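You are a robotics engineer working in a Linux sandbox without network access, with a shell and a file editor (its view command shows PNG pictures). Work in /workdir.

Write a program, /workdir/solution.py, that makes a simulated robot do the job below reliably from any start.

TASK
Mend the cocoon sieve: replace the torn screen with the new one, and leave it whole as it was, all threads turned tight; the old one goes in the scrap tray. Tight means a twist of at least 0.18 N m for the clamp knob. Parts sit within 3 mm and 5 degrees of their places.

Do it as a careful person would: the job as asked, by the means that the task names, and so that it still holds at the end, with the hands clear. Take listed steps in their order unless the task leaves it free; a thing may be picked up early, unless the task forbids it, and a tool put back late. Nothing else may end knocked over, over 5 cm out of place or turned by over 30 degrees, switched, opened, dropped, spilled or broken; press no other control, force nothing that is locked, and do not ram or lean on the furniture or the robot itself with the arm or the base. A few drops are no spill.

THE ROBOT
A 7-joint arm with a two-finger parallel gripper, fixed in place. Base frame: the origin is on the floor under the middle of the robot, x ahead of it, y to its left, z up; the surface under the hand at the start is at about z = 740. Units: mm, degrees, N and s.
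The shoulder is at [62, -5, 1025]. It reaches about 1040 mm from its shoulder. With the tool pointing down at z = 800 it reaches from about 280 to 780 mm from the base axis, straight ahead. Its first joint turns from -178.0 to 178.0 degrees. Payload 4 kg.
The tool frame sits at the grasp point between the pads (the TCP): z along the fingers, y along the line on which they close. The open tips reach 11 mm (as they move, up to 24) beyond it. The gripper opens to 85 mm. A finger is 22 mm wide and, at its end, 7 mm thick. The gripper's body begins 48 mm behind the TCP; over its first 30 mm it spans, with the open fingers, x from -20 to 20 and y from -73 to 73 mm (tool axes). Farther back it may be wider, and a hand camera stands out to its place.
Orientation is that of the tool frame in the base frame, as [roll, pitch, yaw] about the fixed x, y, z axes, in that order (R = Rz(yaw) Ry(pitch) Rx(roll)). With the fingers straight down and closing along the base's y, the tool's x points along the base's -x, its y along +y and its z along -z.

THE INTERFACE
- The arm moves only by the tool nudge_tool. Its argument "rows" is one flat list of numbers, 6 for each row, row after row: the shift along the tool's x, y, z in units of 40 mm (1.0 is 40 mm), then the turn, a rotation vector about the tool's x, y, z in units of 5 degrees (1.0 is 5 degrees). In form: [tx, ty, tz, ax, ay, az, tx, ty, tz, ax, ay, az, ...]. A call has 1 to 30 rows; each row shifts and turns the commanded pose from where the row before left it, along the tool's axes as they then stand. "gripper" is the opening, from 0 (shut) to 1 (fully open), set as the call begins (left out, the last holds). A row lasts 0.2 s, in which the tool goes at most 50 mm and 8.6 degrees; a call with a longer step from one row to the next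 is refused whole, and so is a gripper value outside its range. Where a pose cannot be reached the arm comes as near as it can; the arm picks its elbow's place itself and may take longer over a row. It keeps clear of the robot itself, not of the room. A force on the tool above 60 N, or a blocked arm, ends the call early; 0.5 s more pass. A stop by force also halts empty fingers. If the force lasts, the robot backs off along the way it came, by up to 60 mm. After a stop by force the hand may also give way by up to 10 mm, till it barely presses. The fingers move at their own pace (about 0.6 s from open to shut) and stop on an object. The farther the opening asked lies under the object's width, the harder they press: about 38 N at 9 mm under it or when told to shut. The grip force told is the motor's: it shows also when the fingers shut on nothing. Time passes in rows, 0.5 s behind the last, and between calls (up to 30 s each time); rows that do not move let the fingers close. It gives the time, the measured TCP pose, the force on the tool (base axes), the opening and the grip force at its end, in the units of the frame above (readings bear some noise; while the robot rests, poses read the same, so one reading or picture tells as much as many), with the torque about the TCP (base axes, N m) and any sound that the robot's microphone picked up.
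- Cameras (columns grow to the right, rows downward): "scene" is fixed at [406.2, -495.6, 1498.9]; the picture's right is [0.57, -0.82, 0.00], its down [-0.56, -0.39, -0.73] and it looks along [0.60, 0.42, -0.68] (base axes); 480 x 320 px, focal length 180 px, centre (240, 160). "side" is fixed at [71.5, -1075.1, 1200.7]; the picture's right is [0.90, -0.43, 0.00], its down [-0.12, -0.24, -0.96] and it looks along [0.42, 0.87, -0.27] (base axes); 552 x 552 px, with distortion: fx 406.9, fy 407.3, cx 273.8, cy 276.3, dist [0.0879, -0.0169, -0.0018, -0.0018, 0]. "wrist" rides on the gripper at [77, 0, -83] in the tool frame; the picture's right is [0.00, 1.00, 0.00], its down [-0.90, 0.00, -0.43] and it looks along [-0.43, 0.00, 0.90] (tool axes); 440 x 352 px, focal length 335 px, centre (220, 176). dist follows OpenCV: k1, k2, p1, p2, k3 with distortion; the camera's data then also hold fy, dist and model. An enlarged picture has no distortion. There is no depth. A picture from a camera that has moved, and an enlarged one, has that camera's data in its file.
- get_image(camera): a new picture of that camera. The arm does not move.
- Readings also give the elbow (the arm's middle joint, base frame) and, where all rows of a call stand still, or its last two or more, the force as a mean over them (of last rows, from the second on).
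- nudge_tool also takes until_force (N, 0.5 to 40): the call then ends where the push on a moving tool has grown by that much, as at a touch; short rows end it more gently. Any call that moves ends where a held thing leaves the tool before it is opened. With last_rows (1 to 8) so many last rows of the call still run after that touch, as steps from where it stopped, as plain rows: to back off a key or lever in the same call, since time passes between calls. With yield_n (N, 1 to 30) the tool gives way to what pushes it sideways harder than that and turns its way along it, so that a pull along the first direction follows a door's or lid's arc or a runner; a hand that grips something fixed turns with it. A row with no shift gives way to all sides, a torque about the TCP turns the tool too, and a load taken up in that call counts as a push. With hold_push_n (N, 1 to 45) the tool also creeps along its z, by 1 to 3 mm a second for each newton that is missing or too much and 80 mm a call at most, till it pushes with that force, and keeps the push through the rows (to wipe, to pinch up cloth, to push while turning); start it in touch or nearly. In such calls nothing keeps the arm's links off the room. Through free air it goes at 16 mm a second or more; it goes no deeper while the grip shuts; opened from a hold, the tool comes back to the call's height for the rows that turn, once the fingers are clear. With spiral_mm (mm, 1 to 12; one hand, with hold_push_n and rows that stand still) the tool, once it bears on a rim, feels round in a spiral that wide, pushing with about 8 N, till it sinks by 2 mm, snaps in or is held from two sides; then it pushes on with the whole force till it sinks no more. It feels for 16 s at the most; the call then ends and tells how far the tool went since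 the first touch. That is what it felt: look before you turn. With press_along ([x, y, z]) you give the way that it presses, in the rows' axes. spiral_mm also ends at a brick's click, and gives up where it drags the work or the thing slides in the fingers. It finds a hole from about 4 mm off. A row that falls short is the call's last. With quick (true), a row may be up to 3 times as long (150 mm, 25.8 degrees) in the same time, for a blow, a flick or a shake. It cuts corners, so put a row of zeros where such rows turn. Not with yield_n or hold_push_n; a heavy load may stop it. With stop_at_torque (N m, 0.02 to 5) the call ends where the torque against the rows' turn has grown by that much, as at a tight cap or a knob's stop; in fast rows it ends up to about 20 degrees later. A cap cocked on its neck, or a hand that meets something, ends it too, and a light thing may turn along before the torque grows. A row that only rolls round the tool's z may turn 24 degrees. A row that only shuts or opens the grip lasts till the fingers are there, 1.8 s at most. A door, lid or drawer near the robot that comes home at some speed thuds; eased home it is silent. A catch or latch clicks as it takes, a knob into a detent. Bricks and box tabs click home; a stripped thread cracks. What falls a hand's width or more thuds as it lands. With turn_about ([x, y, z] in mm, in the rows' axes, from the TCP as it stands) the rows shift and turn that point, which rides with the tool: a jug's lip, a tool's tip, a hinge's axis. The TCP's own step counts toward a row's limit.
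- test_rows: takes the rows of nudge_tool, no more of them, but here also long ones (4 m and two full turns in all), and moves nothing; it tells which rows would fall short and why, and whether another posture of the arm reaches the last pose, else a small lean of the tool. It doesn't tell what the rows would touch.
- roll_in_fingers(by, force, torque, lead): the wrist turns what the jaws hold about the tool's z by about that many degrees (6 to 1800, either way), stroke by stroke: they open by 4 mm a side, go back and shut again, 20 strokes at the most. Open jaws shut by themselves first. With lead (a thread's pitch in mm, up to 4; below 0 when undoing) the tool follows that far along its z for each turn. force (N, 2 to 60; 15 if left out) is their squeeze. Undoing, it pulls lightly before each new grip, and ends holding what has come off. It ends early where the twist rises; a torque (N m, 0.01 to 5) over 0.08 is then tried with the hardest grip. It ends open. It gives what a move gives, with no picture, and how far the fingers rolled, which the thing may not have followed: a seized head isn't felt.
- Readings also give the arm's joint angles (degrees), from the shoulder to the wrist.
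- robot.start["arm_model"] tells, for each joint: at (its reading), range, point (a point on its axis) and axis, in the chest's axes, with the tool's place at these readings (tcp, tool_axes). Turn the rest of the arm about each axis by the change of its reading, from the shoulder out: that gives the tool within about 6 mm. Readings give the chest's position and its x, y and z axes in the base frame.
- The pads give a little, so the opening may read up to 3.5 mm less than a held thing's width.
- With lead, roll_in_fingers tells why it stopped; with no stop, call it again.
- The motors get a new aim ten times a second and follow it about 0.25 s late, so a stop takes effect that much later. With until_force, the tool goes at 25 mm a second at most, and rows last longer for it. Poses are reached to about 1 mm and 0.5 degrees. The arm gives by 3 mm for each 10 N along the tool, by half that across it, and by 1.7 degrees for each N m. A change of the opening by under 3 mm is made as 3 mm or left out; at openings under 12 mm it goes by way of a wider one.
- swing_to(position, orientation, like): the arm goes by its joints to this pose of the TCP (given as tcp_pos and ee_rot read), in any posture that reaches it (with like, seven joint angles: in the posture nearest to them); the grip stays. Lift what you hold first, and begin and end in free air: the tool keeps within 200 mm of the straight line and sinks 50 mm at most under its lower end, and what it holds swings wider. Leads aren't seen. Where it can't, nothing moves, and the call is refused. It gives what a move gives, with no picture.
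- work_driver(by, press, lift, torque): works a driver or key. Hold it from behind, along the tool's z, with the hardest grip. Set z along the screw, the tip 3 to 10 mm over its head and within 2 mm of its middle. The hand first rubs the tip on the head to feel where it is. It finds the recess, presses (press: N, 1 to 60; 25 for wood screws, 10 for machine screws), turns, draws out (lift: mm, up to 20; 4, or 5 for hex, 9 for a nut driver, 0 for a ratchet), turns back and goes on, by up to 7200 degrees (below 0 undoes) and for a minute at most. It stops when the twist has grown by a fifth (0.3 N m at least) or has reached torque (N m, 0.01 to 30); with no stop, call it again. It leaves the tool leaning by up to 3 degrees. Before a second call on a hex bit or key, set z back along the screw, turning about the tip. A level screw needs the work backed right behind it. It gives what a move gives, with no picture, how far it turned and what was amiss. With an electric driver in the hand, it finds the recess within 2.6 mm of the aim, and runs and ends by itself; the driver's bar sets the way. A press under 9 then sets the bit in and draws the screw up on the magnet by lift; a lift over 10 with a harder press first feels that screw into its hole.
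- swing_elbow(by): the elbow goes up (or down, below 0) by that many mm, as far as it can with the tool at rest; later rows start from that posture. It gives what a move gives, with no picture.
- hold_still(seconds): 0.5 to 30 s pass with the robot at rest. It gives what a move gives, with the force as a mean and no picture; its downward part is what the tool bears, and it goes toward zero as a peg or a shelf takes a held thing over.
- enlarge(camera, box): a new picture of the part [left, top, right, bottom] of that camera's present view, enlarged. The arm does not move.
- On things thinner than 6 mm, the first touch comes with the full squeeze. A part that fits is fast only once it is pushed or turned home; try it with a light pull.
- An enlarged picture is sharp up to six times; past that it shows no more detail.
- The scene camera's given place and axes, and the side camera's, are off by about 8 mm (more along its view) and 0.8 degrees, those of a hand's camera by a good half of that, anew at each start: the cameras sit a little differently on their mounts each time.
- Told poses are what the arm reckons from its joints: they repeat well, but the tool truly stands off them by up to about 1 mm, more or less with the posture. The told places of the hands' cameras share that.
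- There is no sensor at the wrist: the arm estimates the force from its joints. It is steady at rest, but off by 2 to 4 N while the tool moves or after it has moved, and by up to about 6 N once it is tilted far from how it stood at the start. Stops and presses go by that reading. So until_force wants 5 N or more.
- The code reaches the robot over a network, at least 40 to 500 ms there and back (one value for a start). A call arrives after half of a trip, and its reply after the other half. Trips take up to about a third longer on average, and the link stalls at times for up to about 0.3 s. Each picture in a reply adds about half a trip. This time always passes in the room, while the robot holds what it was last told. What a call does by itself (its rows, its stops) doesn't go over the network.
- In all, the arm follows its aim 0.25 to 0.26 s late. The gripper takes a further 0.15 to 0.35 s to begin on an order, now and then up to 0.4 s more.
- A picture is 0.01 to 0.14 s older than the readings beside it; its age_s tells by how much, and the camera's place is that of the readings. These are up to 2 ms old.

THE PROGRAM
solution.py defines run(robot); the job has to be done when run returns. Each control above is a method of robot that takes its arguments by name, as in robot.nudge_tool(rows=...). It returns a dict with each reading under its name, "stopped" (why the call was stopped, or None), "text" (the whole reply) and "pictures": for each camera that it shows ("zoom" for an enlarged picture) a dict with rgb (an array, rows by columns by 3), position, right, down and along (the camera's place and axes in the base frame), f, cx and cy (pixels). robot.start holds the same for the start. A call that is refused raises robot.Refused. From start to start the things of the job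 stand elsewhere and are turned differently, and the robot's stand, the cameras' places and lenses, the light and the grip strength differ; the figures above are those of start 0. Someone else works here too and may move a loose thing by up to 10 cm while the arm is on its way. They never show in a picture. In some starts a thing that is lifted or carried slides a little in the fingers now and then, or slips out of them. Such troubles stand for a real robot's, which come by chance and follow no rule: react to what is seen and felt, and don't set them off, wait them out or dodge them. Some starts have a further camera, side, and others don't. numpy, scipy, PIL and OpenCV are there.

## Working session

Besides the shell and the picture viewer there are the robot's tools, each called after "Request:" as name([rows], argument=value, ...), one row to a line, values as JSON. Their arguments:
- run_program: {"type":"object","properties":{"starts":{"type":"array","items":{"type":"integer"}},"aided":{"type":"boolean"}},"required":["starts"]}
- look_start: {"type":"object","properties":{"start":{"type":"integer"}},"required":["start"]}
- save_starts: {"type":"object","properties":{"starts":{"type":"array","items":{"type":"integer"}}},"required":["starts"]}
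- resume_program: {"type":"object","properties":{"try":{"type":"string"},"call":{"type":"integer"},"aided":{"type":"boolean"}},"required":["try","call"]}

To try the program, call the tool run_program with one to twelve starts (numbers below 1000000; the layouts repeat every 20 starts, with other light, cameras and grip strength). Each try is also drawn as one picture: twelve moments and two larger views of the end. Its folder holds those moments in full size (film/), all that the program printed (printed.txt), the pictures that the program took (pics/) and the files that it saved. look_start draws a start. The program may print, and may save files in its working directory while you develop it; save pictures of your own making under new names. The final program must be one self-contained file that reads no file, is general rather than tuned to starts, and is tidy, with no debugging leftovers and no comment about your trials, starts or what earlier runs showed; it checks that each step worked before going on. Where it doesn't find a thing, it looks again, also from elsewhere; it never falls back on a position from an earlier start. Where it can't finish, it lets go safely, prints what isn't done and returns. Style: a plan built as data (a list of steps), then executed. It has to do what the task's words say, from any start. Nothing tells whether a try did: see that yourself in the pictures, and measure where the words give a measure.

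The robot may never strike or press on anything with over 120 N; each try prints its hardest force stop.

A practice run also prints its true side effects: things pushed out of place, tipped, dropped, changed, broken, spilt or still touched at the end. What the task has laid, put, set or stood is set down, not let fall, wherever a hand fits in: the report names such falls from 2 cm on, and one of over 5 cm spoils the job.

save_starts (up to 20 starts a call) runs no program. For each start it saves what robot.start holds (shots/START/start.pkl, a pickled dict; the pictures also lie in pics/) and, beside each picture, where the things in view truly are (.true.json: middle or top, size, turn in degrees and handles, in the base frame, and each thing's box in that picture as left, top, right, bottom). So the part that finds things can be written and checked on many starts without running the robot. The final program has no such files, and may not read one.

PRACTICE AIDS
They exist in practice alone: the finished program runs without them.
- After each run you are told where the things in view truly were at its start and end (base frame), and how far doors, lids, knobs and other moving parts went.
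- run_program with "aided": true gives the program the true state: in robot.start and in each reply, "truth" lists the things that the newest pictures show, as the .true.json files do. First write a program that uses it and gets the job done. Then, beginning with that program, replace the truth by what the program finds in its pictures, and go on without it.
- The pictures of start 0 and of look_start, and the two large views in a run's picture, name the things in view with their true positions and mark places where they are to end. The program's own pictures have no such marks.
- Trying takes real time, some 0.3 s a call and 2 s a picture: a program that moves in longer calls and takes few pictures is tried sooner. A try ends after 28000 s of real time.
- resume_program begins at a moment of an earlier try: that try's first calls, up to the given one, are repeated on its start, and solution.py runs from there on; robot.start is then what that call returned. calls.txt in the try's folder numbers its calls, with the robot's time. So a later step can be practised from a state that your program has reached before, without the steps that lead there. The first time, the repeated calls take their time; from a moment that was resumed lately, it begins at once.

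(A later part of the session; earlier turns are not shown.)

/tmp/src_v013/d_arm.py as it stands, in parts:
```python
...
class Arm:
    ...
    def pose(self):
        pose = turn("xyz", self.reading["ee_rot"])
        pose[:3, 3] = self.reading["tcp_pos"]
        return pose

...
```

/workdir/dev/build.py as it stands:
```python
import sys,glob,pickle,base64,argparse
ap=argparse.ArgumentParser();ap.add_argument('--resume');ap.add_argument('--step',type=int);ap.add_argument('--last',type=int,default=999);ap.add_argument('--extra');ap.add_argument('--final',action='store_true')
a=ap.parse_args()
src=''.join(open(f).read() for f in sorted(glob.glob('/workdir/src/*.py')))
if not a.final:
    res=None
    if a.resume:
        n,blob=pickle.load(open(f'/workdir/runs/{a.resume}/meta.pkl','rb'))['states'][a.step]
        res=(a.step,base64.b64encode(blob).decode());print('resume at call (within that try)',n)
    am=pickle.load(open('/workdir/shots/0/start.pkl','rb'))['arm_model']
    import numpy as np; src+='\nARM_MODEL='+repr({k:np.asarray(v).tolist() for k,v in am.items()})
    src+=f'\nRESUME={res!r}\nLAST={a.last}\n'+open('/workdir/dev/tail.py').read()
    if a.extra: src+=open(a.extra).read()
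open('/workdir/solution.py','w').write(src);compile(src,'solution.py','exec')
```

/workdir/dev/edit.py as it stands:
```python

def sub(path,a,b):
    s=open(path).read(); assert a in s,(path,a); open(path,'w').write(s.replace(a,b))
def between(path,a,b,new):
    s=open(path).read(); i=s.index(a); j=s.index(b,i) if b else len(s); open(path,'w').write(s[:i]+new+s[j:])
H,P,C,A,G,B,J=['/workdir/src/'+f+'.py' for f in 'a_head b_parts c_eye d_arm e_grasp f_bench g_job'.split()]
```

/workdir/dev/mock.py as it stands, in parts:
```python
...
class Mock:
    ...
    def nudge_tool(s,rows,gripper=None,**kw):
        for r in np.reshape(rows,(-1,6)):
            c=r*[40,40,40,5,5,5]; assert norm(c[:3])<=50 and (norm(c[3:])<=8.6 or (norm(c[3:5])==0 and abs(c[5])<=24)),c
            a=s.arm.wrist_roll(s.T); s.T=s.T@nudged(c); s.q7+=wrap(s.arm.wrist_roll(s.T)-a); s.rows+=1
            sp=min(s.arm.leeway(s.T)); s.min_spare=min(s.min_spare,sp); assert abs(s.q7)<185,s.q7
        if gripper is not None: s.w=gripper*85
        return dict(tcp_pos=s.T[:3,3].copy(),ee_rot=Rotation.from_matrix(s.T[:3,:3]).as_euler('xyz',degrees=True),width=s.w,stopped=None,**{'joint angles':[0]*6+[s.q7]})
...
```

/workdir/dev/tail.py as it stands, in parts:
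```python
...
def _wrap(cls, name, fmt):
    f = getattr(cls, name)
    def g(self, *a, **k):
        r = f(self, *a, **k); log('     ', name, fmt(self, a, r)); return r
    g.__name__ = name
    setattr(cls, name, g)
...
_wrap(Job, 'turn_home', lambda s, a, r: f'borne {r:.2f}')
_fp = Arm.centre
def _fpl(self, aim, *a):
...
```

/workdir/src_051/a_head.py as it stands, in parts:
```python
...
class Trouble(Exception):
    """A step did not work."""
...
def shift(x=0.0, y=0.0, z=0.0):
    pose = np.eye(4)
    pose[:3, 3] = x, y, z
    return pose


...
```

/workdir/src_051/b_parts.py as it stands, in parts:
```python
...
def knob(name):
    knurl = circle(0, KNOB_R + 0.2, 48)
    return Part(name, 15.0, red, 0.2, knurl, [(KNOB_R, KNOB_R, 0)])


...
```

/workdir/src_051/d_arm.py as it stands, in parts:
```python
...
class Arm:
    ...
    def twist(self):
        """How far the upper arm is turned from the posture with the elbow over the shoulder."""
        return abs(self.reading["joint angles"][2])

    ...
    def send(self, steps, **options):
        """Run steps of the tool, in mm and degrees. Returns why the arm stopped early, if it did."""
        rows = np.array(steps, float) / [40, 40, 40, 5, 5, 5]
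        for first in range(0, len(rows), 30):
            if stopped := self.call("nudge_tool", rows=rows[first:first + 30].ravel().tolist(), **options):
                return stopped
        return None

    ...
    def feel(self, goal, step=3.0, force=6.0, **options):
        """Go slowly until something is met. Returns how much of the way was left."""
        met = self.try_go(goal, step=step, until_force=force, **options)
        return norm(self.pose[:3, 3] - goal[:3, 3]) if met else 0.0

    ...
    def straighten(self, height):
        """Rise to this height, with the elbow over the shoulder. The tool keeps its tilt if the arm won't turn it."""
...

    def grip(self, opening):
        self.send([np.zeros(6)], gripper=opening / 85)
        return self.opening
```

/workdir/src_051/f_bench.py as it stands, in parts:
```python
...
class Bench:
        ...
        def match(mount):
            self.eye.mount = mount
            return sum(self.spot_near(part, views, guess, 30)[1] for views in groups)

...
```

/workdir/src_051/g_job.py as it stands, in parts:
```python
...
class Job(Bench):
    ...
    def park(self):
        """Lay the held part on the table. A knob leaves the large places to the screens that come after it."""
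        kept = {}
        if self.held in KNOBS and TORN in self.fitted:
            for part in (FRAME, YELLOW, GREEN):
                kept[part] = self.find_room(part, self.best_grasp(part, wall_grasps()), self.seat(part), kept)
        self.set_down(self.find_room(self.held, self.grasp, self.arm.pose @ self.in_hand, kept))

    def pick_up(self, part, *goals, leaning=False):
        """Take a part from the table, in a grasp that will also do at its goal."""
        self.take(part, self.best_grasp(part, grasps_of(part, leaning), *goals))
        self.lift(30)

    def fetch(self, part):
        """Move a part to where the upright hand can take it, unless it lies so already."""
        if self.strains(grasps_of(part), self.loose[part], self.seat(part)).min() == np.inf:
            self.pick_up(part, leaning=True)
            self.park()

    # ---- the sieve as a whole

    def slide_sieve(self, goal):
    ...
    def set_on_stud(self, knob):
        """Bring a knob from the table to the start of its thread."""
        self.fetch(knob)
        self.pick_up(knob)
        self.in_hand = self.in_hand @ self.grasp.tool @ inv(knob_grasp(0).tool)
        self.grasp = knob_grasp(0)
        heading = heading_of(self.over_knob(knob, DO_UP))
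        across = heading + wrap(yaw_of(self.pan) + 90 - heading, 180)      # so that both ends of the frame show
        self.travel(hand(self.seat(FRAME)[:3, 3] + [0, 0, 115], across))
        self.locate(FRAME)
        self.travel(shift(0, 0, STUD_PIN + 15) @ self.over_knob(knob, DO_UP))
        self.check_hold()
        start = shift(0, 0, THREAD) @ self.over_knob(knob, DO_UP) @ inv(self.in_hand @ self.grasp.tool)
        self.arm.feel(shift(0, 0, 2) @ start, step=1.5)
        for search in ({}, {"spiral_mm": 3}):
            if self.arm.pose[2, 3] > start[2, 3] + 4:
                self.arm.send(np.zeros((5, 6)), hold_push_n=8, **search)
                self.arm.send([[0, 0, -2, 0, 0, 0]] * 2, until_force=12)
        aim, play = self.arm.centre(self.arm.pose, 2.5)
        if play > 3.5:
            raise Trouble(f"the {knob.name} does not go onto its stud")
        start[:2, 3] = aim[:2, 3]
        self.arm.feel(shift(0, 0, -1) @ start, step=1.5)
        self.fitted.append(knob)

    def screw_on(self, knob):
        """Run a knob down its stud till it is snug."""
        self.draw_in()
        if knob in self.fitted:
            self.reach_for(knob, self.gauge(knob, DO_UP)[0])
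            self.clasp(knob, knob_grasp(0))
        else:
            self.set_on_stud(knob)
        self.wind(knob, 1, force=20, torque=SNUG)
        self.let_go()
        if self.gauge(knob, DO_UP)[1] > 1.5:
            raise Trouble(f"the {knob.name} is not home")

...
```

Request:
resume_program(try="051_start111", call=403, aided=true)

```text
start 111: the program ran to its end; ended at 1430 s after 34 calls; force stops 0; side effects: sv nut1 is still touched; picture: runs/057_start111/film.png
truly, at the start (base frame, mm): sieve pan middle [690.0, -298.0, 809.0], turned 177.0 degrees; new screen middle [846.0, -588.0, 751.0], turned -98.0 degrees; green screen middle [690.0, -298.0, 817.0], turned 177.0 degrees; yellow screen middle [690.0, -298.0, 839.0], turned 177.0 degrees; clamp frame middle [690.0, -298.0, 858.0], turned 177.0 degrees; clamp knob middle [783.0, -303.0, 873.0], turned 177.0 degrees; clamp knob middle [597.0, -292.0, 873.0], turned 177.0 degrees; torn screen middle [690.0, -298.0, 795.0], turned 177.0 degrees; scrap tray top [740.0, -1.0, 744.0], turned -111.0 degrees
truly, at the end (base frame, mm): sieve pan middle [588.0, -248.0, 809.0], turned 177.0 degrees; new screen middle [588.0, -249.0, 795.0], turned 177.0 degrees; green screen middle [589.0, -249.0, 817.0], turned 177.0 degrees; yellow screen middle [589.0, -249.0, 839.0], turned 177.0 degrees; clamp frame middle [587.0, -249.0, 858.0], turned 177.0 degrees; clamp knob middle [681.0, -253.0, 873.0], turned -143.0 degrees; clamp knob middle [495.0, -244.0, 879.0], turned 106.0 degrees; torn screen middle [739.0, -2.0, 755.0], turned -111.0 degrees; scrap tray top [740.0, -1.0, 744.0], turned -111.0 degrees; scrap tray middle [740.0, -1.0, 757.0], turned -111.0 degrees
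0, 33, -1, 89, 1, 57, 50]  None
     [496.0, -244.0, 880.0] -84.0 0 [872.0, 888.0]
pull 1406.8 [494.4, -244.5, 899.9] [179.7, -0.4, 20.7] [1.7, 0.7, -0.8] [-0.06, 0.29, -0.15] 26.9 [-30, 33, -2, 89, 1, 57, 50]  None
     [496.0, -244.0, 883.0] -84.0 0 [875.0, 890.0]
back 1408.3 [494.2, -244.4, 897.4] [179.8, -0.4, 20.7] [1.4, 0.3, -1.5] [-0.06, 0.24, -0.08] 26.9 [-30, 33, -1, 89, 1, 57, 50]  None
roll20 1409.3 [494.3, -244.1, 896.8] [180.0, -0.1, 0.7] [-2.9, 1.3, -2.2] [-0.14, 0.03, -0.02] 26.9 [-27, 34, 4, 89, -2, 57, 32]  None
     [495.0, -244.0, 879.0] -104.0 0 [872.0, 887.0]
pull 1412.0 [494.2, -244.3, 896.8] [-179.9, -0.1, 0.8] [-3.0, 1.0, -4.0] [-0.11, 0.19, -0.05] 26.9 [-27, 34, 4, 89, -3, 58, 32] stopped in row 3: the force on the tool changed by as much a None
     [495.0, -244.0, 879.0] -104.0 0 [872.0, 887.0]
back 1413.5 [494.3, -244.3, 896.8] [-179.9, -0.1, 0.8] [-5.1, 2.5, 1.1] [-0.08, 0.19, -0.04] 26.9 [-27, 34, 4, 89, -3, 57, 33]  None
roll30 1414.7 [494.4, -243.8, 896.7] [-179.9, -0.1, -29.0] [-4.4, 1.5, 1.0] [-0.03, 0.21, 0.02] 26.9 [-22, 34, 11, 89, -8, 58, 7]  None
     [495.0, -244.0, 879.0] -134.0 0 [872.0, 887.0]
pull 1417.0 [494.4, -243.8, 896.7] [-179.9, -0.1, -29.1] [-3.2, 0.5, -4.2] [-0.04, 0.14, 0.01] 26.9 [-22, 34, 11, 89, -8, 58, 7]  None
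     [495.0, -244.0, 879.0] -134.0 0 [872.0, 887.0]
back 1418.4 [494.4, -243.8, 896.6] [-179.9, -0.1, -29.0] [-4.5, 1.2, 1.1] [0.01, 0.19, 0.03] 26.9 [-22, 34, 11, 89, -8, 58, 7]  None
roll60 1420.2 [495.0, -243.2, 896.4] [-179.8, -0.2, -89.1] [-1.6, 2.9, 0.4] [-0.12, 0.52, 0.03] 26.9 [-12, 35, 27, 90, -18, 59, -45]  None
     [495.0, -244.0, 879.0] 166.0 0 [872.0, 887.0]
pull 1422.6 [495.0, -243.2, 896.4] [-179.8, -0.1, -89.2] [0.4, 2.6, -4.2] [-0.09, 0.43, 0.01] 26.9 [-12, 35, 27, 90, -18, 59, -45]  None
     [495.0, -244.0, 879.0] 166.0 0 [872.0, 887.0]
back 1424.1 [495.0, -243.2, 896.3] [-179.8, -0.2, -89.2] [-0.9, 3.7, 1.4] [-0.1, 0.49, 0.02] 26.9 [-12, 35, 27, 90, -18, 59, -45]  None
roll60 1425.9 [495.8, -243.7, 896.4] [-179.7, 0.2, -149.3] [0.0, 1.8, 1.6] [-0.08, -0.12, 0.0] 26.9 [-4, 38, 42, 90, -28, 62, -96]  None
     [495.0, -244.0, 879.0] 106.0 0 [871.0, 886.0]
pull 1428.2 [495.8, -243.7, 896.4] [-179.7, 0.2, -149.3] [1.4, 1.0, -3.8] [-0.12, -0.18, 0.0] 26.9 [-4, 38, 42, 90, -28, 62, -96]  None
     [495.0, -244.0, 879.0] 106.0 0 [871.0, 886.0]
back 1429.7 [495.8, -243.8, 896.3] [-179.8, 0.3, -149.3] [0.4, 1.8, 1.9] [-0.05, -0.12, -0.03] 26.9 [-4, 38, 42, 90, -28, 62, -96]  None
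```

```bash
cd /workdir && python3 - <<'E'
import glob,re,numpy as np
for f in sorted(glob.glob('runs/0[3-5]*/log.txt')):
    J=[(l,[int(x) for x in re.search(r' J \[([^\]]*)\]',l)[1].split(',')]) for l in open(f) if ' J [' in l]
    if not J: continue
    a=np.array([j for _,j in J])
    neg=[i for i in range(len(a)) if a[i,5]<0]
    if neg or abs(a[:,2]).max()>100:
        print(f[5:18],'minJ6',a[:,5].min(),'n neg',len(neg),'maxJ3',abs(a[:,2]).max(),'maxJ5',abs(a[:,4]).max(), [ (re.match(r'#(\d+) \S+ (\S+)',J[i][0]).groups()) for i in neg[:1]+neg[-1:]])
E
cat > solution.py <<'E'
import numpy as np
def run(robot):
    def short(tag,r): print(tag,r["time"],r["tcp_pos"],r["ee_rot"],r["width"],[round(x) for x in r["joint angles"]],r["elbow"],(r["stopped"] or '')[:60],r.get("heard"), [l for l in r["text"].split('\n') if 'reach' in l or 'elbow' in l[:12] and 'went' in l])
    short('elbow',robot.swing_elbow(by=300))
    short('up',robot.nudge_tool(rows=[0,0,-0.5,0,0,0]*5))
    try: short('swing',robot.swing_to(position=[440,-230,1220],orientation=[180,-17,-30],like=[-30,5,0,72,0,86,0]))
    except robot.Refused as e: print(e)
E
```

```text
035_start89/l minJ6 19 n neg 0 maxJ3 106 maxJ5 56 []
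036_start82/l minJ6 -26 n neg 6 maxJ3 57 maxJ5 38 [('46', 'travel<set_down<park<fetch'), ('51', 'travel<look_over<set_down<park')]
036_start87/l minJ6 -46 n neg 9 maxJ3 93 maxJ5 52 [('42', 'reach_for<take<pick_up<fetch'), ('51', 'travel<look_over<set_down<park')]
036_start88/l minJ6 -6 n neg 5 maxJ3 97 maxJ5 55 [('46', 'travel<set_down<park<fetch'), ('50', 'let_go<set_down<park<fetch')]
036_start89/l minJ6 15 n neg 0 maxJ3 106 maxJ5 56 []Traceback (most recent call last):
  File "<stdin>", line 8, in <module>
AttributeError: 'NoneType' object has no attribute 'groups'
```

Request:
resume_program(try="051_start111", call=465, aided=true)

```text
start 111: the program ran to its end; ended at 1540 s after 3 calls; force stops 0; side effects: sv nut1 is still touched; picture: runs/058_start111/film.png
truly, at the start (base frame, mm): sieve pan middle [690.0, -298.0, 809.0], turned 177.0 degrees; new screen middle [846.0, -588.0, 751.0], turned -98.0 degrees; green screen middle [690.0, -298.0, 817.0], turned 177.0 degrees; yellow screen middle [690.0, -298.0, 839.0], turned 177.0 degrees; clamp frame middle [690.0, -298.0, 858.0], turned 177.0 degrees; clamp knob middle [783.0, -303.0, 873.0], turned 177.0 degrees; clamp knob middle [597.0, -292.0, 873.0], turned 177.0 degrees; torn screen middle [690.0, -298.0, 795.0], turned 177.0 degrees; scrap tray top [740.0, -1.0, 744.0], turned -111.0 degrees
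truly, at the end (base frame, mm): sieve pan middle [588.0, -248.0, 809.0], turned 177.0 degrees; new screen middle [588.0, -248.0, 795.0], turned 177.0 degrees; green screen middle [589.0, -249.0, 817.0], turned 177.0 degrees; yellow screen middle [589.0, -248.0, 839.0], turned 177.0 degrees; clamp frame middle [587.0, -248.0, 858.0], turned 177.0 degrees; clamp knob middle [681.0, -252.0, 873.0], turned -144.0 degrees; clamp knob middle [518.0, -269.0, 959.0], turned 17.0 degrees; torn screen middle [739.0, -2.0, 755.0], turned -111.0 degrees; scrap tray middle [740.0, -1.0, 757.0], turned -111.0 degrees
elbow 1539.2 [520.0, -269.5, 966.7] [179.7, 0.2, 13.7] 28.1 [-59, 77, -115, 73, -96, -117, 175] [258.8, -357.1, 1127.1]  None ['out of reach, approached as far as the arm can: row 1']
up 1540.0 [519.6, -268.2, 977.2] [179.8, 0.2, 13.7] 28.1 [-59, 76, -115, 72, -97, -118, 175] [259.0, -354.0, 1135.0]  None ['out of reach, approached as far as the arm can: row 1 (row 1: joint 6, 7 at its end (1 is at the shoulder); short by 9.0 mm and 0.0 degrees)']
it found no way there; nothing moved
```

```bash
cd /workdir && python3 - <<'E'
import glob,re,numpy as np
for f in sorted(glob.glob('runs/0[3-5]*/log.txt')):
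    J=[(l,[int(x) for x in re.search(r' J \[([^\]]*)\]',l)[1].split(',')]) for l in open(f) if ' J [' in l]
    if not J: continue
    a=np.array([j for _,j in J])
    neg=[i for i in range(len(a)) if a[i,5]<0]
    if neg or abs(a[:,2]).max()>110:
        print(f[5:18],'minJ6',a[:,5].min(),'n neg',len(neg),'maxJ3',abs(a[:,2]).max(),'maxJ5',abs(a[:,4]).max(), [ ' '.join(J[i][0].split()[:3:2])[:50] for i in neg[:1]+neg[-1:]], a[min(neg[-1]+1,len(a)-1)] if neg else '')
E
python3 - <<'E'
import pickle,numpy as np
am=pickle.load(open('/workdir/shots/0/start.pkl','rb'))['arm_model'];print(am['range'])
E
```

```text
036_start82/l minJ6 -26 n neg 6 maxJ3 57 maxJ5 38 ['#46 travel<set_down<park<fetch', '#51 travel<look_over<set_down<park'] [-92  30 -48  99 -27  13  59]
036_start87/l minJ6 -46 n neg 9 maxJ3 93 maxJ5 52 ['#42 reach_for<take<pick_up<fetch', '#51 travel<look_over<set_down<park'] [ -2  46 -20  58  14  78 112]
036_start88/l minJ6 -6 n neg 5 maxJ3 97 maxJ5 55 ['#46 travel<set_down<park<fetch', '#50 let_go<set_down<park<fetch'] [ -1  47  30  98 -35   4   4]
036_start91/l minJ6 -45 n neg 7 maxJ3 90 maxJ5 75 ['#76 travel<set_down<park<fetch', "#83 {'n':"] [-44   4  -4  73   0  86   0]
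036_start92/l minJ6 18 n neg 0 maxJ3 128 maxJ5 58 [] 
036_start93/l minJ6 13 n neg 0 maxJ3 143 maxJ5 56 [] 
036_start94/l minJ6 -3 n neg 3 maxJ3 70 maxJ5 46 ['#45 set_down<park<fetch', '#47 let_go<set_down<park<fetch'] [-16  52  37 104 -14   1 -33]
039_start88/l minJ6 -7 n neg 5 maxJ3 102 maxJ5 59 ['#46 travel<set_down<park<fetch', '#50 let_go<set_down<park<fetch'] [ -2  47  29  98 -37   3   7]
039_start92/l minJ6 18 n neg 0 maxJ3 128 maxJ5 58 [] 
039_start93/l minJ6 13 n neg 0 maxJ3 143 maxJ5 56 [] 
039_start98/l minJ6 -21 n neg 6 maxJ3 82 maxJ5 71 ['#46 travel<set_down<park<fetch', '#51 travel<look_over<set_down<park'] [-28  22  -2  99   1  60 119]
039_start99/l minJ6 -10 n neg 5 maxJ3 74 maxJ5 46 ['#44 travel<set_down<park<fetch', '#48 let_go<set_down<park<fetch'] [-13  45  14  97 -27   0  12]
041_start202/ minJ6 -34 n neg 6 maxJ3 68 maxJ5 60 ['#46 travel<set_down<park<fetch', '#51 travel<look_over<set_down<park'] [-74  24 -27 100 -60  17  83]
041_start203/ minJ6 -11 n neg 5 maxJ3 106 maxJ5 57 ['#46 travel<set_down<park<fetch', '#50 let_go<set_down<park<fetch'] [ -7  46  24  99 -51   2  26]
041_start206/ minJ6 -13 n neg 6 maxJ3 92 maxJ5 52 ['#46 travel<set_down<park<fetch', '#51 travel<look_over<set_down<park'] [-19  35 -14  78   9  69 113]
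041_start207/ minJ6 -7 n neg 5 maxJ3 82 maxJ5 51 ['#68 travel<set_down<park<fetch', '#72 let_go<set_down<park<fetch'] [-10  46  18  95 -14   2  -6]
041_start210/ minJ6 25 n neg 0 maxJ3 136 maxJ5 132 [] 
041_start211/ minJ6 -44 n neg 7 maxJ3 72 maxJ5 47 ['#78 travel<set_down<park<fetch', "#85 {'n':"] [-44   5  -6  72   0  86   0]
042_start208/ minJ6 -46 n neg 6 maxJ3 103 maxJ5 60 ['#68 travel<set_down<park<fetch', '#73 travel<look_over<set_down<park'] [-21  37 -25  76  16  70 108]
042_start212/ minJ6 19 n neg 0 maxJ3 128 maxJ5 58 [] 
042_start213/ minJ6 13 n neg 0 maxJ3 143 maxJ5 56 [] 
042_start219/ minJ6 -10 n neg 5 maxJ3 85 maxJ5 60 ['#44 travel<set_down<park<fetch', '#48 let_go<set_down<park<fetch'] [-13  45  14  97 -29   0  14]
049_start222/ minJ6 -26 n neg 6 maxJ3 57 maxJ5 38 ['#69 travel<set_down<park<fetch', '#74 travel<look_over<set_down<park'] [-92  31 -51  99 -18  12  50]
049_start300/ minJ6 15 n neg 0 maxJ3 138 maxJ5 55 [] 
049_start308/ minJ6 -16 n neg 6 maxJ3 122 maxJ5 82 ['#68 travel<set_down<park<fetch', '#73 travel<look_over<set_down<park'] [-29  40 -39  76  25  73 102]
049_start340/ minJ6 14 n neg 0 maxJ3 137 maxJ5 54 [] 
049_start359/ minJ6 -14 n neg 5 maxJ3 98 maxJ5 58 ['#46 travel<set_down<park<fetch', '#50 let_go<set_down<park<fetch'] [-13  45  14  96 -54   1  39]
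049_start399/ minJ6 -10 n neg 5 maxJ3 69 maxJ5 46 ['#44 travel<set_down<park<fetch', '#48 let_go<set_down<park<fetch'] [-13  45  14  97 -36   0  21]
050_start220/ minJ6 14 n neg 0 maxJ3 137 maxJ5 54 [] 
050_start223/ minJ6 -14 n neg 6 maxJ3 99 maxJ5 57 ['#46 travel<set_down<park<fetch', '#51 travel<look_over<set_down<park'] [  0  30   3  85  -1  65 122]
050_start227/ minJ6 -6 n neg 4 maxJ3 81 maxJ5 51 ['#45 set_down<park<fetch', '#48 let_go<set_down<park<fetch'] [ -6  46  20  95 -12   2 -10]
050_start228/ minJ6 -18 n neg 6 maxJ3 99 maxJ5 58 ['#46 travel<set_down<park<fetch', '#51 travel<look_over<set_down<park'] [-12  35  -8  77   5  68 116]
050_start231/ minJ6 -17 n neg 6 maxJ3 70 maxJ5 39 ['#74 travel<set_down<park<fetch', '#79 travel<look_over<set_down<park'] [-102   45  -69  104  -38    9   88]
050_start233/ minJ6 14 n neg 0 maxJ3 142 maxJ5 55 [] 
050_start306/ minJ6 -16 n neg 6 maxJ3 84 maxJ5 52 ['#46 travel<set_down<park<fetch', '#51 travel<look_over<set_down<park'] [-21  35 -18  79  11  68 112]
052_start111/ minJ6 -16 n neg 6 maxJ3 70 maxJ5 38 ['#74 travel<set_down<park<fetch', '#79 travel<look_over<set_down<park'] [-102   45  -69  104  -36    9   87]
[[-175.0, 175.0], [-126.0, 126.0], [-175.0, 175.0], [2.0, 145.0], [-175.0, 175.0], [-117.0, 117.0], [-175.0, 175.0]]
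```

```bash
cd /workdir && cat > solution.py <<'E'
def run(robot):
    r=robot.start
    print(r["time"],r["tcp_pos"],r["ee_rot"],r["width"],[round(x) for x in r["joint angles"]])
E
echo ok
```

```text
ok
```

Request:
resume_program(try="051_start111", call=452, aided=true)

```text
start 111: the program ran to its end; ended at 1512 s after 0 calls; force stops 0; side effects: sv nut1 is still touched; picture: runs/059_start111/film.png
truly, at the start (base frame, mm): sieve pan middle [690.0, -298.0, 809.0], turned 177.0 degrees; new screen middle [846.0, -588.0, 751.0], turned -98.0 degrees; green screen middle [690.0, -298.0, 817.0], turned 177.0 degrees; yellow screen middle [690.0, -298.0, 839.0], turned 177.0 degrees; clamp frame middle [690.0, -298.0, 858.0], turned 177.0 degrees; clamp knob middle [783.0, -303.0, 873.0], turned 177.0 degrees; clamp knob middle [597.0, -292.0, 873.0], turned 177.0 degrees; torn screen middle [690.0, -298.0, 795.0], turned 177.0 degrees; scrap tray top [740.0, -1.0, 744.0], turned -111.0 degrees
truly, at the end (base frame, mm): sieve pan middle [588.0, -248.0, 809.0], turned 177.0 degrees; new screen middle [588.0, -248.0, 795.0], turned 177.0 degrees; green screen middle [589.0, -249.0, 817.0], turned 177.0 degrees; yellow screen middle [589.0, -248.0, 839.0], turned 177.0 degrees; clamp frame middle [587.0, -248.0, 858.0], turned 177.0 degrees; clamp knob middle [681.0, -252.0, 873.0], turned -144.0 degrees; clamp knob middle [405.0, -287.0, 792.0], turned -117.0 degrees; torn screen middle [739.0, -2.0, 755.0], turned -111.0 degrees; scrap tray top [740.0, -1.0, 744.0], turned -111.0 degrees
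1512.3 [383.8, -287.1, 810.3] [180.0, -55.1, 0.2] 24.8 [-121, 82, -70, 134, -48, -19, 140]
```

Request:
resume_program(try="051_start111", call=459, aided=true)

```text
start 111: the program ran to its end; ended at 1526 s after 0 calls; force stops 0; side effects: none; picture: runs/060_start111/film.png
truly, at the start (base frame, mm): sieve pan middle [690.0, -298.0, 809.0], turned 177.0 degrees; new screen middle [846.0, -588.0, 751.0], turned -98.0 degrees; green screen middle [690.0, -298.0, 817.0], turned 177.0 degrees; yellow screen middle [690.0, -298.0, 839.0], turned 177.0 degrees; clamp frame middle [690.0, -298.0, 858.0], turned 177.0 degrees; clamp knob middle [783.0, -303.0, 873.0], turned 177.0 degrees; clamp knob middle [597.0, -292.0, 873.0], turned 177.0 degrees; torn screen middle [690.0, -298.0, 795.0], turned 177.0 degrees; scrap tray top [740.0, -1.0, 744.0], turned -111.0 degrees
truly, at the end (base frame, mm): sieve pan middle [588.0, -248.0, 809.0], turned 177.0 degrees; new screen middle [588.0, -248.0, 795.0], turned 177.0 degrees; green screen middle [589.0, -249.0, 817.0], turned 177.0 degrees; yellow screen middle [589.0, -248.0, 839.0], turned 177.0 degrees; clamp frame middle [587.0, -248.0, 858.0], turned 177.0 degrees; clamp knob middle [681.0, -252.0, 873.0], turned -144.0 degrees; clamp knob middle [405.0, -288.0, 747.0], turned -117.0 degrees; torn screen middle [739.0, -2.0, 755.0], turned -111.0 degrees; scrap tray top [740.0, -1.0, 744.0], turned -111.0 degrees
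1525.8 [402.9, -287.4, 837.0] [179.8, 0.2, -119.7] 44.4 [-74, 47, -55, 102, -134, -57, 60]
```

```bash
cd /workdir && python3 - <<'E'
exec(open('dev/edit.py').read())
sub(J,'''        self.arm.feel(shift(0, 0, -1) @ start, step=1.5)
        self.fitted.append(knob)
''','''        self.arm.feel(shift(0, 0, -1) @ start, step=1.5)
        self.fitted.append(knob)

    def catch_thread(self, knob):
        """Turn a knob that sits loose on its stud, without letting go, till a light pull no longer lifts it."""
        for _ in range(3):
            self.arm.send([[0, 0, 0, 0, 0, 15]] * 4)
            if self.arm.tug(3) < 1.5:
                return
        raise Trouble(f"the {knob.name} does not catch its thread")
''')
sub(J,'''            self.set_on_stud(knob)
        self.wind''','''            self.set_on_stud(knob)
            self.catch_thread(knob)
        self.wind''')
sub(J,'''            self.pick_up(part, leaning=True)
            self.park()

    # ---- the sieve''','''            self.pick_up(part, leaning=True)
            self.park()
            self.arm.straighten(self.table + HIGH)

    # ---- the sieve''')
sub(A,'''    def grip(self, opening):''','''    def tug(self, length):
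        """Pull the upright tool lightly upward and let it back. Returns how far it rose."""
        low = self.pose[2, 3]
        self.send([[0, 0, -1, 0, 0, 0]] * length, until_force=8)
        rise = self.pose[2, 3] - low
        self.send([[0, 0, 1, 0, 0, 0]] * length, until_force=8)
        return rise

    def grip(self, opening):''')
sub(A,'''        """How far the upper arm is turned from the posture with the elbow over the shoulder."""
        return abs(self.reading["joint angles"][2])''','''        """How far the upper arm or the forearm is turned from the posture with the elbow over the shoulder."""
        return max(abs(self.reading["joint angles"][joint]) for joint in (2, 4))''')
s=open('dev/tail.py').read()
if "'tug'" not in s:
    s=s.replace("_fp = Arm.centre","_wrap(Arm, 'tug', lambda s, a, r: f'rise {r:.2f}')\n_fp = Arm.centre")
    open('dev/tail.py','w').write(s)
E
cat > dev/x10.py <<'E'
def experiment(job, first):
    a=job.arm
    print(a.reading["joint angles"])
    a.straighten(740+HIGH)
    print(a.reading["joint angles"], a.pose[:3,3])
E
python3 dev/build.py --extra dev/x10.py; grep -n "J \[" runs/041_start210/log.txt | python3 -c "
import sys,re
for l in sys.stdin:
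    j=[int(x) for x in re.search(r' J \[([^\]]*)\]',l)[1].split(',')]
    if abs(j[4])>80: print(' '.join(l.split()[:3]),j)"
```

```text
267:#172 t817.3 travel<look_over<take<pick_up [-50, 86, 136, 23, -132, 110, 163]
```

Request:
resume_program(try="051_start111", call=457, aided=true)

```text
start 111: the program ran to its end; ended at 1529 s after 2 calls; force stops 0; side effects: none; picture: runs/061_start111/film.png
truly, at the start (base frame, mm): sieve pan middle [690.0, -298.0, 809.0], turned 177.0 degrees; new screen middle [846.0, -588.0, 751.0], turned -98.0 degrees; green screen middle [690.0, -298.0, 817.0], turned 177.0 degrees; yellow screen middle [690.0, -298.0, 839.0], turned 177.0 degrees; clamp frame middle [690.0, -298.0, 858.0], turned 177.0 degrees; clamp knob middle [783.0, -303.0, 873.0], turned 177.0 degrees; clamp knob middle [597.0, -292.0, 873.0], turned 177.0 degrees; torn screen middle [690.0, -298.0, 795.0], turned 177.0 degrees; scrap tray top [740.0, -1.0, 744.0], turned -111.0 degrees
truly, at the end (base frame, mm): sieve pan middle [588.0, -248.0, 809.0], turned 177.0 degrees; new screen middle [588.0, -248.0, 795.0], turned 177.0 degrees; green screen middle [589.0, -249.0, 817.0], turned 177.0 degrees; yellow screen middle [589.0, -248.0, 839.0], turned 177.0 degrees; clamp frame middle [587.0, -248.0, 858.0], turned 177.0 degrees; clamp knob middle [681.0, -252.0, 873.0], turned -144.0 degrees; clamp knob middle [405.0, -288.0, 747.0], turned -117.0 degrees; torn screen middle [739.0, -2.0, 755.0], turned -111.0 degrees; scrap tray top [740.0, -1.0, 744.0], turned -111.0 degrees
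[-120.6, 76.1, -70.6, 133.7, -49.1, -15.0, 136.7]
[-42.6, 4.7, -0.4, 72.0, -0.3, 86.4, 0.2] [ 380.7 -287.3 1220. ]
```

Request:
resume_program(try="051_start111", call=459, aided=true)

```text
start 111: the program ran to its end; ended at 1541 s after 2 calls; force stops 0; side effects: none; picture: runs/062_start111/film.png
truly, at the start (base frame, mm): sieve pan middle [690.0, -298.0, 809.0], turned 177.0 degrees; new screen middle [846.0, -588.0, 751.0], turned -98.0 degrees; green screen middle [690.0, -298.0, 817.0], turned 177.0 degrees; yellow screen middle [690.0, -298.0, 839.0], turned 177.0 degrees; clamp frame middle [690.0, -298.0, 858.0], turned 177.0 degrees; clamp knob middle [783.0, -303.0, 873.0], turned 177.0 degrees; clamp knob middle [597.0, -292.0, 873.0], turned 177.0 degrees; torn screen middle [690.0, -298.0, 795.0], turned 177.0 degrees; scrap tray top [740.0, -1.0, 744.0], turned -111.0 degrees
truly, at the end (base frame, mm): sieve pan middle [588.0, -248.0, 809.0], turned 177.0 degrees; new screen middle [588.0, -248.0, 795.0], turned 177.0 degrees; green screen middle [589.0, -249.0, 817.0], turned 177.0 degrees; yellow screen middle [589.0, -248.0, 839.0], turned 177.0 degrees; clamp frame middle [587.0, -248.0, 858.0], turned 177.0 degrees; clamp knob middle [681.0, -252.0, 873.0], turned -144.0 degrees; clamp knob middle [405.0, -288.0, 747.0], turned -117.0 degrees; torn screen middle [739.0, -2.0, 755.0], turned -111.0 degrees; scrap tray top [740.0, -1.0, 744.0], turned -111.0 degrees
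[-73.5, 47.0, -55.0, 101.8, -134.4, -56.7, 60.2]
[-38.2, 4.6, 2.3, 72.2, -0.5, 86.4, 0.6] [ 390.2 -276.1 1219.6]
```

```bash
cd /workdir && python3 dev/build.py
```

```text
(no output)
```

Request:
run_program(starts=[251,252,253,254,255,256,257,258,259,262,263,267], aided=true)

```text
start 251: the program ran to its end; ended at 1776 s after 540 calls; force stops 0; side effects: none; picture: runs/063_start251/film.png
truly, at the start (base frame, mm): sieve pan middle [690.0, -298.0, 809.0], turned 177.0 degrees; new screen middle [846.0, -588.0, 751.0], turned -98.0 degrees; green screen middle [690.0, -298.0, 817.0], turned 177.0 degrees; yellow screen middle [690.0, -298.0, 839.0], turned 177.0 degrees; clamp frame middle [690.0, -298.0, 858.0], turned 177.0 degrees; clamp knob middle [783.0, -303.0, 873.0], turned 177.0 degrees; clamp knob middle [597.0, -292.0, 873.0], turned 177.0 degrees; torn screen middle [690.0, -298.0, 795.0], turned 177.0 degrees; scrap tray top [740.0, -1.0, 744.0], turned -111.0 degrees
truly, at the end (base frame, mm): sieve pan middle [691.0, -297.0, 809.0], turned 175.0 degrees; new screen middle [690.0, -297.0, 795.0], turned 176.0 degrees; green screen middle [690.0, -297.0, 817.0], turned 176.0 degrees; yellow screen middle [691.0, -297.0, 839.0], turned 175.0 degrees; clamp frame middle [690.0, -297.0, 858.0], turned 175.0 degrees; clamp knob middle [783.0, -305.0, 873.0], turned -165.0 degrees; clamp knob middle [598.0, -290.0, 873.0], turned -114.0 degrees; torn screen middle [741.0, -2.0, 755.0], turned -111.0 degrees; scrap tray top [740.0, -1.0, 744.0], turned -111.0 degrees; scrap tray middle [740.0, -1.0, 757.0], turned -111.0 degrees
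Trouble: the new screen has slid in the fingers.
Trouble: the fingers missed the new screen.
DONE

start 252: the program ran to its end; ended at 1605 s after 409 calls; force stops 0; side effects: none; picture: runs/063_start252/film.png
truly, at the start (base frame, mm): sieve pan middle [366.0, -66.0, 809.0], turned -129.0 degrees; new screen middle [706.0, -408.0, 751.0], turned -91.0 degrees; green screen middle [366.0, -66.0, 817.0], turned -129.0 degrees; yellow screen middle [366.0, -66.0, 839.0], turned -129.0 degrees; clamp frame middle [366.0, -66.0, 858.0], turned -129.0 degrees; clamp knob middle [424.0, 7.0, 873.0], turned -129.0 degrees; clamp knob middle [307.0, -138.0, 873.0], turned -129.0 degrees; torn screen middle [366.0, -66.0, 795.0], turned -129.0 degrees; scrap tray top [645.0, -67.0, 744.0], turned -64.0 degrees; scrap tray middle [645.0, -67.0, 757.0], turned -64.0 degrees
truly, at the end (base frame, mm): sieve pan middle [365.0, -65.0, 809.0], turned -129.0 degrees; new screen middle [365.0, -66.0, 795.0], turned -129.0 degrees; green screen middle [365.0, -65.0, 817.0], turned -129.0 degrees; yellow screen middle [366.0, -65.0, 839.0], turned -129.0 degrees; clamp frame middle [365.0, -66.0, 858.0], turned -129.0 degrees; clamp knob middle [424.0, 7.0, 873.0], turned 50.0 degrees; clamp knob middle [307.0, -137.0, 873.0], turned 108.0 degrees; torn screen middle [646.0, -65.0, 755.0], turned 115.0 degrees; scrap tray top [645.0, -67.0, 744.0], turned -64.0 degrees
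Trouble: the fingers met something on the way to the new screen.
DONE

start 253: the program ran to its end; ended at 1529 s after 413 calls; force stops 0; side effects: none; picture: runs/063_start253/film.png
truly, at the start (base frame, mm): sieve pan middle [339.0, 55.0, 809.0], turned -139.0 degrees; new screen middle [699.0, -376.0, 751.0], turned -93.0 degrees; green screen middle [339.0, 55.0, 817.0], turned -139.0 degrees; yellow screen middle [339.0, 55.0, 839.0], turned -139.0 degrees; clamp frame middle [339.0, 55.0, 858.0], turned -139.0 degrees; clamp knob middle [410.0, 116.0, 873.0], turned -139.0 degrees; clamp knob middle [269.0, -5.0, 873.0], turned -139.0 degrees; torn screen middle [339.0, 55.0, 795.0], turned -139.0 degrees; scrap tray top [614.0, -7.0, 744.0], turned -82.0 degrees
truly, at the end (base frame, mm): sieve pan middle [338.0, 55.0, 809.0], turned -140.0 degrees; new screen middle [339.0, 56.0, 795.0], turned -140.0 degrees; green screen middle [339.0, 56.0, 817.0], turned -140.0 degrees; yellow screen middle [339.0, 56.0, 839.0], turned -140.0 degrees; clamp frame middle [338.0, 55.0, 858.0], turned -140.0 degrees; clamp knob middle [409.0, 115.0, 873.0], turned 98.0 degrees; clamp knob middle [267.0, -5.0, 873.0], turned 114.0 degrees; torn screen middle [614.0, -7.0, 755.0], turned 98.0 degrees; scrap tray top [614.0, -7.0, 744.0], turned -82.0 degrees
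DONE

start 254: the program ran to its end; ended at 1654 s after 390 calls; force stops 0; side effects: none; picture: runs/063_start254/film.png
truly, at the start (base frame, mm): sieve pan middle [536.0, -262.0, 809.0], turned 152.0 degrees; new screen middle [644.0, -510.0, 751.0], turned -81.0 degrees; green screen middle [536.0, -262.0, 817.0], turned 152.0 degrees; yellow screen middle [536.0, -262.0, 839.0], turned 152.0 degrees; clamp frame middle [536.0, -262.0, 858.0], turned 152.0 degrees; clamp knob middle [618.0, -305.0, 873.0], turned 152.0 degrees; clamp knob middle [453.0, -219.0, 873.0], turned 152.0 degrees; torn screen middle [536.0, -262.0, 795.0], turned 152.0 degrees; scrap tray top [648.0, 35.0, 744.0], turned -84.0 degrees
truly, at the end (base frame, mm): sieve pan middle [535.0, -263.0, 809.0], turned 152.0 degrees; new screen middle [536.0, -263.0, 795.0], turned 152.0 degrees; green screen middle [536.0, -263.0, 817.0], turned 152.0 degrees; yellow screen middle [536.0, -263.0, 839.0], turned 152.0 degrees; clamp frame middle [534.0, -263.0, 858.0], turned 152.0 degrees; clamp knob middle [617.0, -306.0, 873.0], turned -106.0 degrees; clamp knob middle [453.0, -219.0, 873.0], turned 147.0 degrees; torn screen middle [650.0, 35.0, 755.0], turned 96.0 degrees; scrap tray top [648.0, 35.0, 744.0], turned -84.0 degrees; scrap tray middle [648.0, 35.0, 757.0], turned -84.0 degrees
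DONE

start 255: the program ran to its end; ended at 1534 s after 424 calls; force stops 0; side effects: none; picture: runs/063_start255/film.png
truly, at the start (base frame, mm): sieve pan middle [646.0, -199.0, 809.0], turned 173.0 degrees; new screen middle [728.0, -447.0, 751.0], turned -94.0 degrees; green screen middle [646.0, -199.0, 817.0], turned 173.0 degrees; yellow screen middle [646.0, -199.0, 839.0], turned 173.0 degrees; clamp frame middle [646.0, -199.0, 858.0], turned 173.0 degrees; clamp knob middle [738.0, -210.0, 873.0], turned 173.0 degrees; clamp knob middle [553.0, -188.0, 873.0], turned 173.0 degrees; torn screen middle [646.0, -199.0, 795.0], turned 173.0 degrees; scrap tray top [697.0, 100.0, 744.0], turned -91.0 degrees
truly, at the end (base frame, mm): sieve pan middle [645.0, -199.0, 809.0], turned 172.0 degrees; new screen middle [645.0, -199.0, 795.0], turned 172.0 degrees; green screen middle [645.0, -199.0, 817.0], turned 173.0 degrees; yellow screen middle [645.0, -199.0, 839.0], turned 172.0 degrees; clamp frame middle [645.0, -199.0, 858.0], turned 172.0 degrees; clamp knob middle [737.0, -211.0, 873.0], turned 36.0 degrees; clamp knob middle [553.0, -186.0, 873.0], turned -120.0 degrees; torn screen middle [697.0, 98.0, 755.0], turned -91.0 degrees; scrap tray top [697.0, 100.0, 744.0], turned -91.0 degrees; scrap tray middle [697.0, 100.0, 757.0], turned -91.0 degrees; aerator leaflet middle [939.0, 35.0, 873.0], turned -90.0 degrees
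DONE

start 256: the program ran to its end; ended at 1664 s after 489 calls; force stops 0; side effects: none; picture: runs/063_start256/film.png
truly, at the start (base frame, mm): sieve pan middle [664.0, -136.0, 809.0], turned 166.0 degrees; new screen middle [757.0, -390.0, 751.0], turned -83.0 degrees; green screen middle [664.0, -136.0, 817.0], turned 166.0 degrees; yellow screen middle [664.0, -136.0, 839.0], turned 166.0 degrees; clamp frame middle [664.0, -136.0, 858.0], turned 166.0 degrees; clamp knob middle [754.0, -158.0, 873.0], turned 166.0 degrees; clamp knob middle [574.0, -114.0, 873.0], turned 166.0 degrees; torn screen middle [664.0, -136.0, 795.0], turned 166.0 degrees; scrap tray top [712.0, 170.0, 744.0], turned -103.0 degrees
truly, at the end (base frame, mm): sieve pan middle [664.0, -137.0, 809.0], turned 166.0 degrees; new screen middle [664.0, -138.0, 795.0], turned 166.0 degrees; green screen middle [664.0, -138.0, 817.0], turned 166.0 degrees; yellow screen middle [664.0, -138.0, 839.0], turned 166.0 degrees; clamp frame middle [663.0, -137.0, 858.0], turned 166.0 degrees; clamp knob middle [755.0, -159.0, 873.0], turned -129.0 degrees; clamp knob middle [574.0, -115.0, 873.0], turned 165.0 degrees; torn screen middle [711.0, 169.0, 755.0], turned -103.0 degrees; scrap tray top [712.0, 170.0, 744.0], turned -103.0 degrees
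Trouble: the fingers missed the yellow screen.
DONE

start 257: the program ran to its end; ended at 1641 s after 407 calls; force stops 0; side effects: none; picture: runs/063_start257/film.png
truly, at the start (base frame, mm): sieve pan middle [549.0, -152.0, 809.0], turned -169.0 degrees; new screen middle [741.0, -402.0, 751.0], turned -96.0 degrees; green screen middle [549.0, -152.0, 817.0], turned -169.0 degrees; yellow screen middle [549.0, -152.0, 839.0], turned -169.0 degrees; clamp frame middle [549.0, -152.0, 858.0], turned -169.0 degrees; clamp knob middle [640.0, -135.0, 873.0], turned -169.0 degrees; clamp knob middle [457.0, -169.0, 873.0], turned -169.0 degrees; torn screen middle [549.0, -152.0, 795.0], turned -169.0 degrees; scrap tray top [695.0, 110.0, 744.0], turned -72.0 degrees
truly, at the end (base frame, mm): sieve pan middle [549.0, -153.0, 809.0], turned -170.0 degrees; new screen middle [548.0, -153.0, 795.0], turned -169.0 degrees; green screen middle [549.0, -153.0, 817.0], turned -169.0 degrees; yellow screen middle [549.0, -153.0, 839.0], turned -169.0 degrees; clamp frame middle [548.0, -153.0, 858.0], turned -169.0 degrees; clamp knob middle [640.0, -136.0, 873.0], turned -84.0 degrees; clamp knob middle [457.0, -170.0, 873.0], turned -109.0 degrees; torn screen middle [695.0, 109.0, 755.0], turned -72.0 degrees; scrap tray top [695.0, 110.0, 744.0], turned -72.0 degrees; scrap tray middle [695.0, 110.0, 757.0], turned -72.0 degrees
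DONE

start 258: the program ran to its end; ended at 1719 s after 451 calls; force stops 0; side effects: none; picture: runs/063_start258/film.png
truly, at the start (base frame, mm): sieve pan middle [386.0, -256.0, 809.0], turned -128.0 degrees; new screen middle [717.0, -477.0, 751.0], turned -83.0 degrees; green screen middle [386.0, -256.0, 817.0], turned -128.0 degrees; yellow screen middle [386.0, -256.0, 839.0], turned -128.0 degrees; clamp frame middle [386.0, -256.0, 858.0], turned -128.0 degrees; clamp knob middle [443.0, -183.0, 873.0], turned -128.0 degrees; clamp knob middle [329.0, -330.0, 873.0], turned -128.0 degrees; torn screen middle [386.0, -256.0, 795.0], turned -128.0 degrees; scrap tray top [686.0, 3.0, 744.0], turned -106.0 degrees; scrap tray middle [686.0, 3.0, 757.0], turned -106.0 degrees
truly, at the end (base frame, mm): sieve pan middle [386.0, -257.0, 809.0], turned -128.0 degrees; new screen middle [387.0, -257.0, 795.0], turned -128.0 degrees; green screen middle [387.0, -257.0, 817.0], turned -128.0 degrees; yellow screen middle [387.0, -257.0, 839.0], turned -128.0 degrees; clamp frame middle [385.0, -257.0, 858.0], turned -128.0 degrees; clamp knob middle [443.0, -183.0, 873.0], turned 154.0 degrees; clamp knob middle [330.0, -330.0, 873.0], turned -51.0 degrees; torn screen middle [686.0, 3.0, 755.0], turned -106.0 degrees; scrap tray top [686.0, 3.0, 744.0], turned -106.0 degrees; scrap tray middle [686.0, 3.0, 757.0], turned -106.0 degrees
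Trouble: the fingers met something on the way to the green screen.
Trouble: the clamp frame has slid in the fingers.
DONE

start 259: the program ran to its end; ended at 1468 s after 389 calls; force stops 0; side effects: none; picture: runs/063_start259/film.png
truly, at the start (base frame, mm): sieve pan middle [442.0, -45.0, 809.0], turned -134.0 degrees; new screen middle [791.0, -476.0, 751.0], turned -94.0 degrees; green screen middle [442.0, -45.0, 817.0], turned -134.0 degrees; yellow screen middle [442.0, -45.0, 839.0], turned -134.0 degrees; clamp frame middle [442.0, -45.0, 858.0], turned -134.0 degrees; clamp knob middle [506.0, 22.0, 873.0], turned -134.0 degrees; clamp knob middle [378.0, -113.0, 873.0], turned -134.0 degrees; torn screen middle [442.0, -45.0, 795.0], turned -134.0 degrees; scrap tray top [718.0, 50.0, 744.0], turned -98.0 degrees
truly, at the end (base frame, mm): sieve pan middle [442.0, -46.0, 809.0], turned -133.0 degrees; new screen middle [443.0, -47.0, 795.0], turned -134.0 degrees; green screen middle [441.0, -46.0, 817.0], turned -134.0 degrees; yellow screen middle [442.0, -46.0, 839.0], turned -134.0 degrees; clamp frame middle [442.0, -46.0, 858.0], turned -133.0 degrees; clamp knob middle [506.0, 21.0, 873.0], turned -131.0 degrees; clamp knob middle [378.0, -114.0, 873.0], turned 120.0 degrees; torn screen middle [719.0, 50.0, 755.0], turned -98.0 degrees; scrap tray top [718.0, 50.0, 744.0], turned -98.0 degrees
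DONE

start 262: the program ran to its end; ended at 1543 s after 427 calls; force stops 0; side effects: none; picture: runs/063_start262/film.png
truly, at the start (base frame, mm): sieve pan middle [543.0, -275.0, 809.0], turned -164.0 degrees; new screen middle [744.0, -567.0, 751.0], turned -98.0 degrees; green screen middle [543.0, -275.0, 817.0], turned -164.0 degrees; yellow screen middle [543.0, -275.0, 839.0], turned -164.0 degrees; clamp frame middle [543.0, -275.0, 858.0], turned -164.0 degrees; clamp knob middle [632.0, -250.0, 873.0], turned -164.0 degrees; clamp knob middle [453.0, -300.0, 873.0], turned -164.0 degrees; torn screen middle [543.0, -275.0, 795.0], turned -164.0 degrees; scrap tray top [653.0, 71.0, 744.0], turned -108.0 degrees; scrap tray middle [653.0, 71.0, 757.0], turned -108.0 degrees
truly, at the end (base frame, mm): sieve pan middle [543.0, -275.0, 809.0], turned -165.0 degrees; new screen middle [543.0, -275.0, 795.0], turned -165.0 degrees; green screen middle [543.0, -275.0, 817.0], turned -164.0 degrees; yellow screen middle [543.0, -275.0, 839.0], turned -165.0 degrees; clamp frame middle [542.0, -275.0, 858.0], turned -165.0 degrees; clamp knob middle [633.0, -250.0, 873.0], turned -51.0 degrees; clamp knob middle [453.0, -299.0, 873.0], turned -73.0 degrees; torn screen middle [653.0, 71.0, 755.0], turned -107.0 degrees; scrap tray top [653.0, 71.0, 744.0], turned -108.0 degrees
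Trouble: the fingers missed the yellow screen.
DONE

start 263: the program ran to its end; ended at 1714 s after 420 calls; force stops 0; side effects: none; picture: runs/063_start263/film.png
truly, at the start (base frame, mm): sieve pan middle [464.0, -23.0, 809.0], turned -177.0 degrees; new screen middle [698.0, -537.0, 751.0], turned -90.0 degrees; green screen middle [464.0, -23.0, 817.0], turned -177.0 degrees; yellow screen middle [464.0, -23.0, 839.0], turned -177.0 degrees; clamp frame middle [464.0, -23.0, 858.0], turned -177.0 degrees; clamp knob middle [557.0, -18.0, 873.0], turned -177.0 degrees; clamp knob middle [371.0, -27.0, 873.0], turned -177.0 degrees; torn screen middle [464.0, -23.0, 795.0], turned -177.0 degrees; scrap tray top [710.0, -5.0, 744.0], turned -86.0 degrees
truly, at the end (base frame, mm): sieve pan middle [464.0, -23.0, 809.0], turned -177.0 degrees; new screen middle [464.0, -23.0, 795.0], turned -177.0 degrees; green screen middle [464.0, -23.0, 817.0], turned -178.0 degrees; yellow screen middle [465.0, -22.0, 839.0], turned -178.0 degrees; clamp frame middle [464.0, -22.0, 858.0], turned -178.0 degrees; clamp knob middle [557.0, -19.0, 873.0], turned -151.0 degrees; clamp knob middle [371.0, -27.0, 873.0], turned 64.0 degrees; torn screen middle [710.0, -5.0, 755.0], turned -86.0 degrees; scrap tray top [710.0, -5.0, 744.0], turned -86.0 degrees; scrap tray middle [710.0, -5.0, 757.0], turned -86.0 degrees
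Trouble: the new screen is not where it should be.
DONE

start 267: the program ran to its end; ended at 1547 s after 384 calls; force stops 0; side effects: none; picture: runs/063_start267/film.png
truly, at the start (base frame, mm): sieve pan middle [563.0, 51.0, 809.0], turned -171.0 degrees; new screen middle [814.0, -463.0, 751.0], turned -97.0 degrees; green screen middle [563.0, 51.0, 817.0], turned -171.0 degrees; yellow screen middle [563.0, 51.0, 839.0], turned -171.0 degrees; clamp frame middle [563.0, 51.0, 858.0], turned -171.0 degrees; clamp knob middle [655.0, 66.0, 873.0], turned -171.0 degrees; clamp knob middle [471.0, 37.0, 873.0], turned -171.0 degrees; torn screen middle [563.0, 51.0, 795.0], turned -171.0 degrees; scrap tray top [800.0, 102.0, 744.0], turned -86.0 degrees
truly, at the end (base frame, mm): sieve pan middle [562.0, 51.0, 809.0], turned -171.0 degrees; new screen middle [562.0, 51.0, 795.0], turned -171.0 degrees; green screen middle [562.0, 51.0, 817.0], turned -171.0 degrees; yellow screen middle [563.0, 51.0, 839.0], turned -171.0 degrees; clamp frame middle [562.0, 51.0, 858.0], turned -171.0 degrees; clamp knob middle [654.0, 65.0, 873.0], turned 68.0 degrees; clamp knob middle [471.0, 36.0, 873.0], turned -106.0 degrees; torn screen middle [798.0, 100.0, 755.0], turned -86.0 degrees; scrap tray top [800.0, 102.0, 744.0], turned -86.0 degrees; scrap tray middle [800.0, 102.0, 757.0], turned -86.0 degrees
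DONE
```

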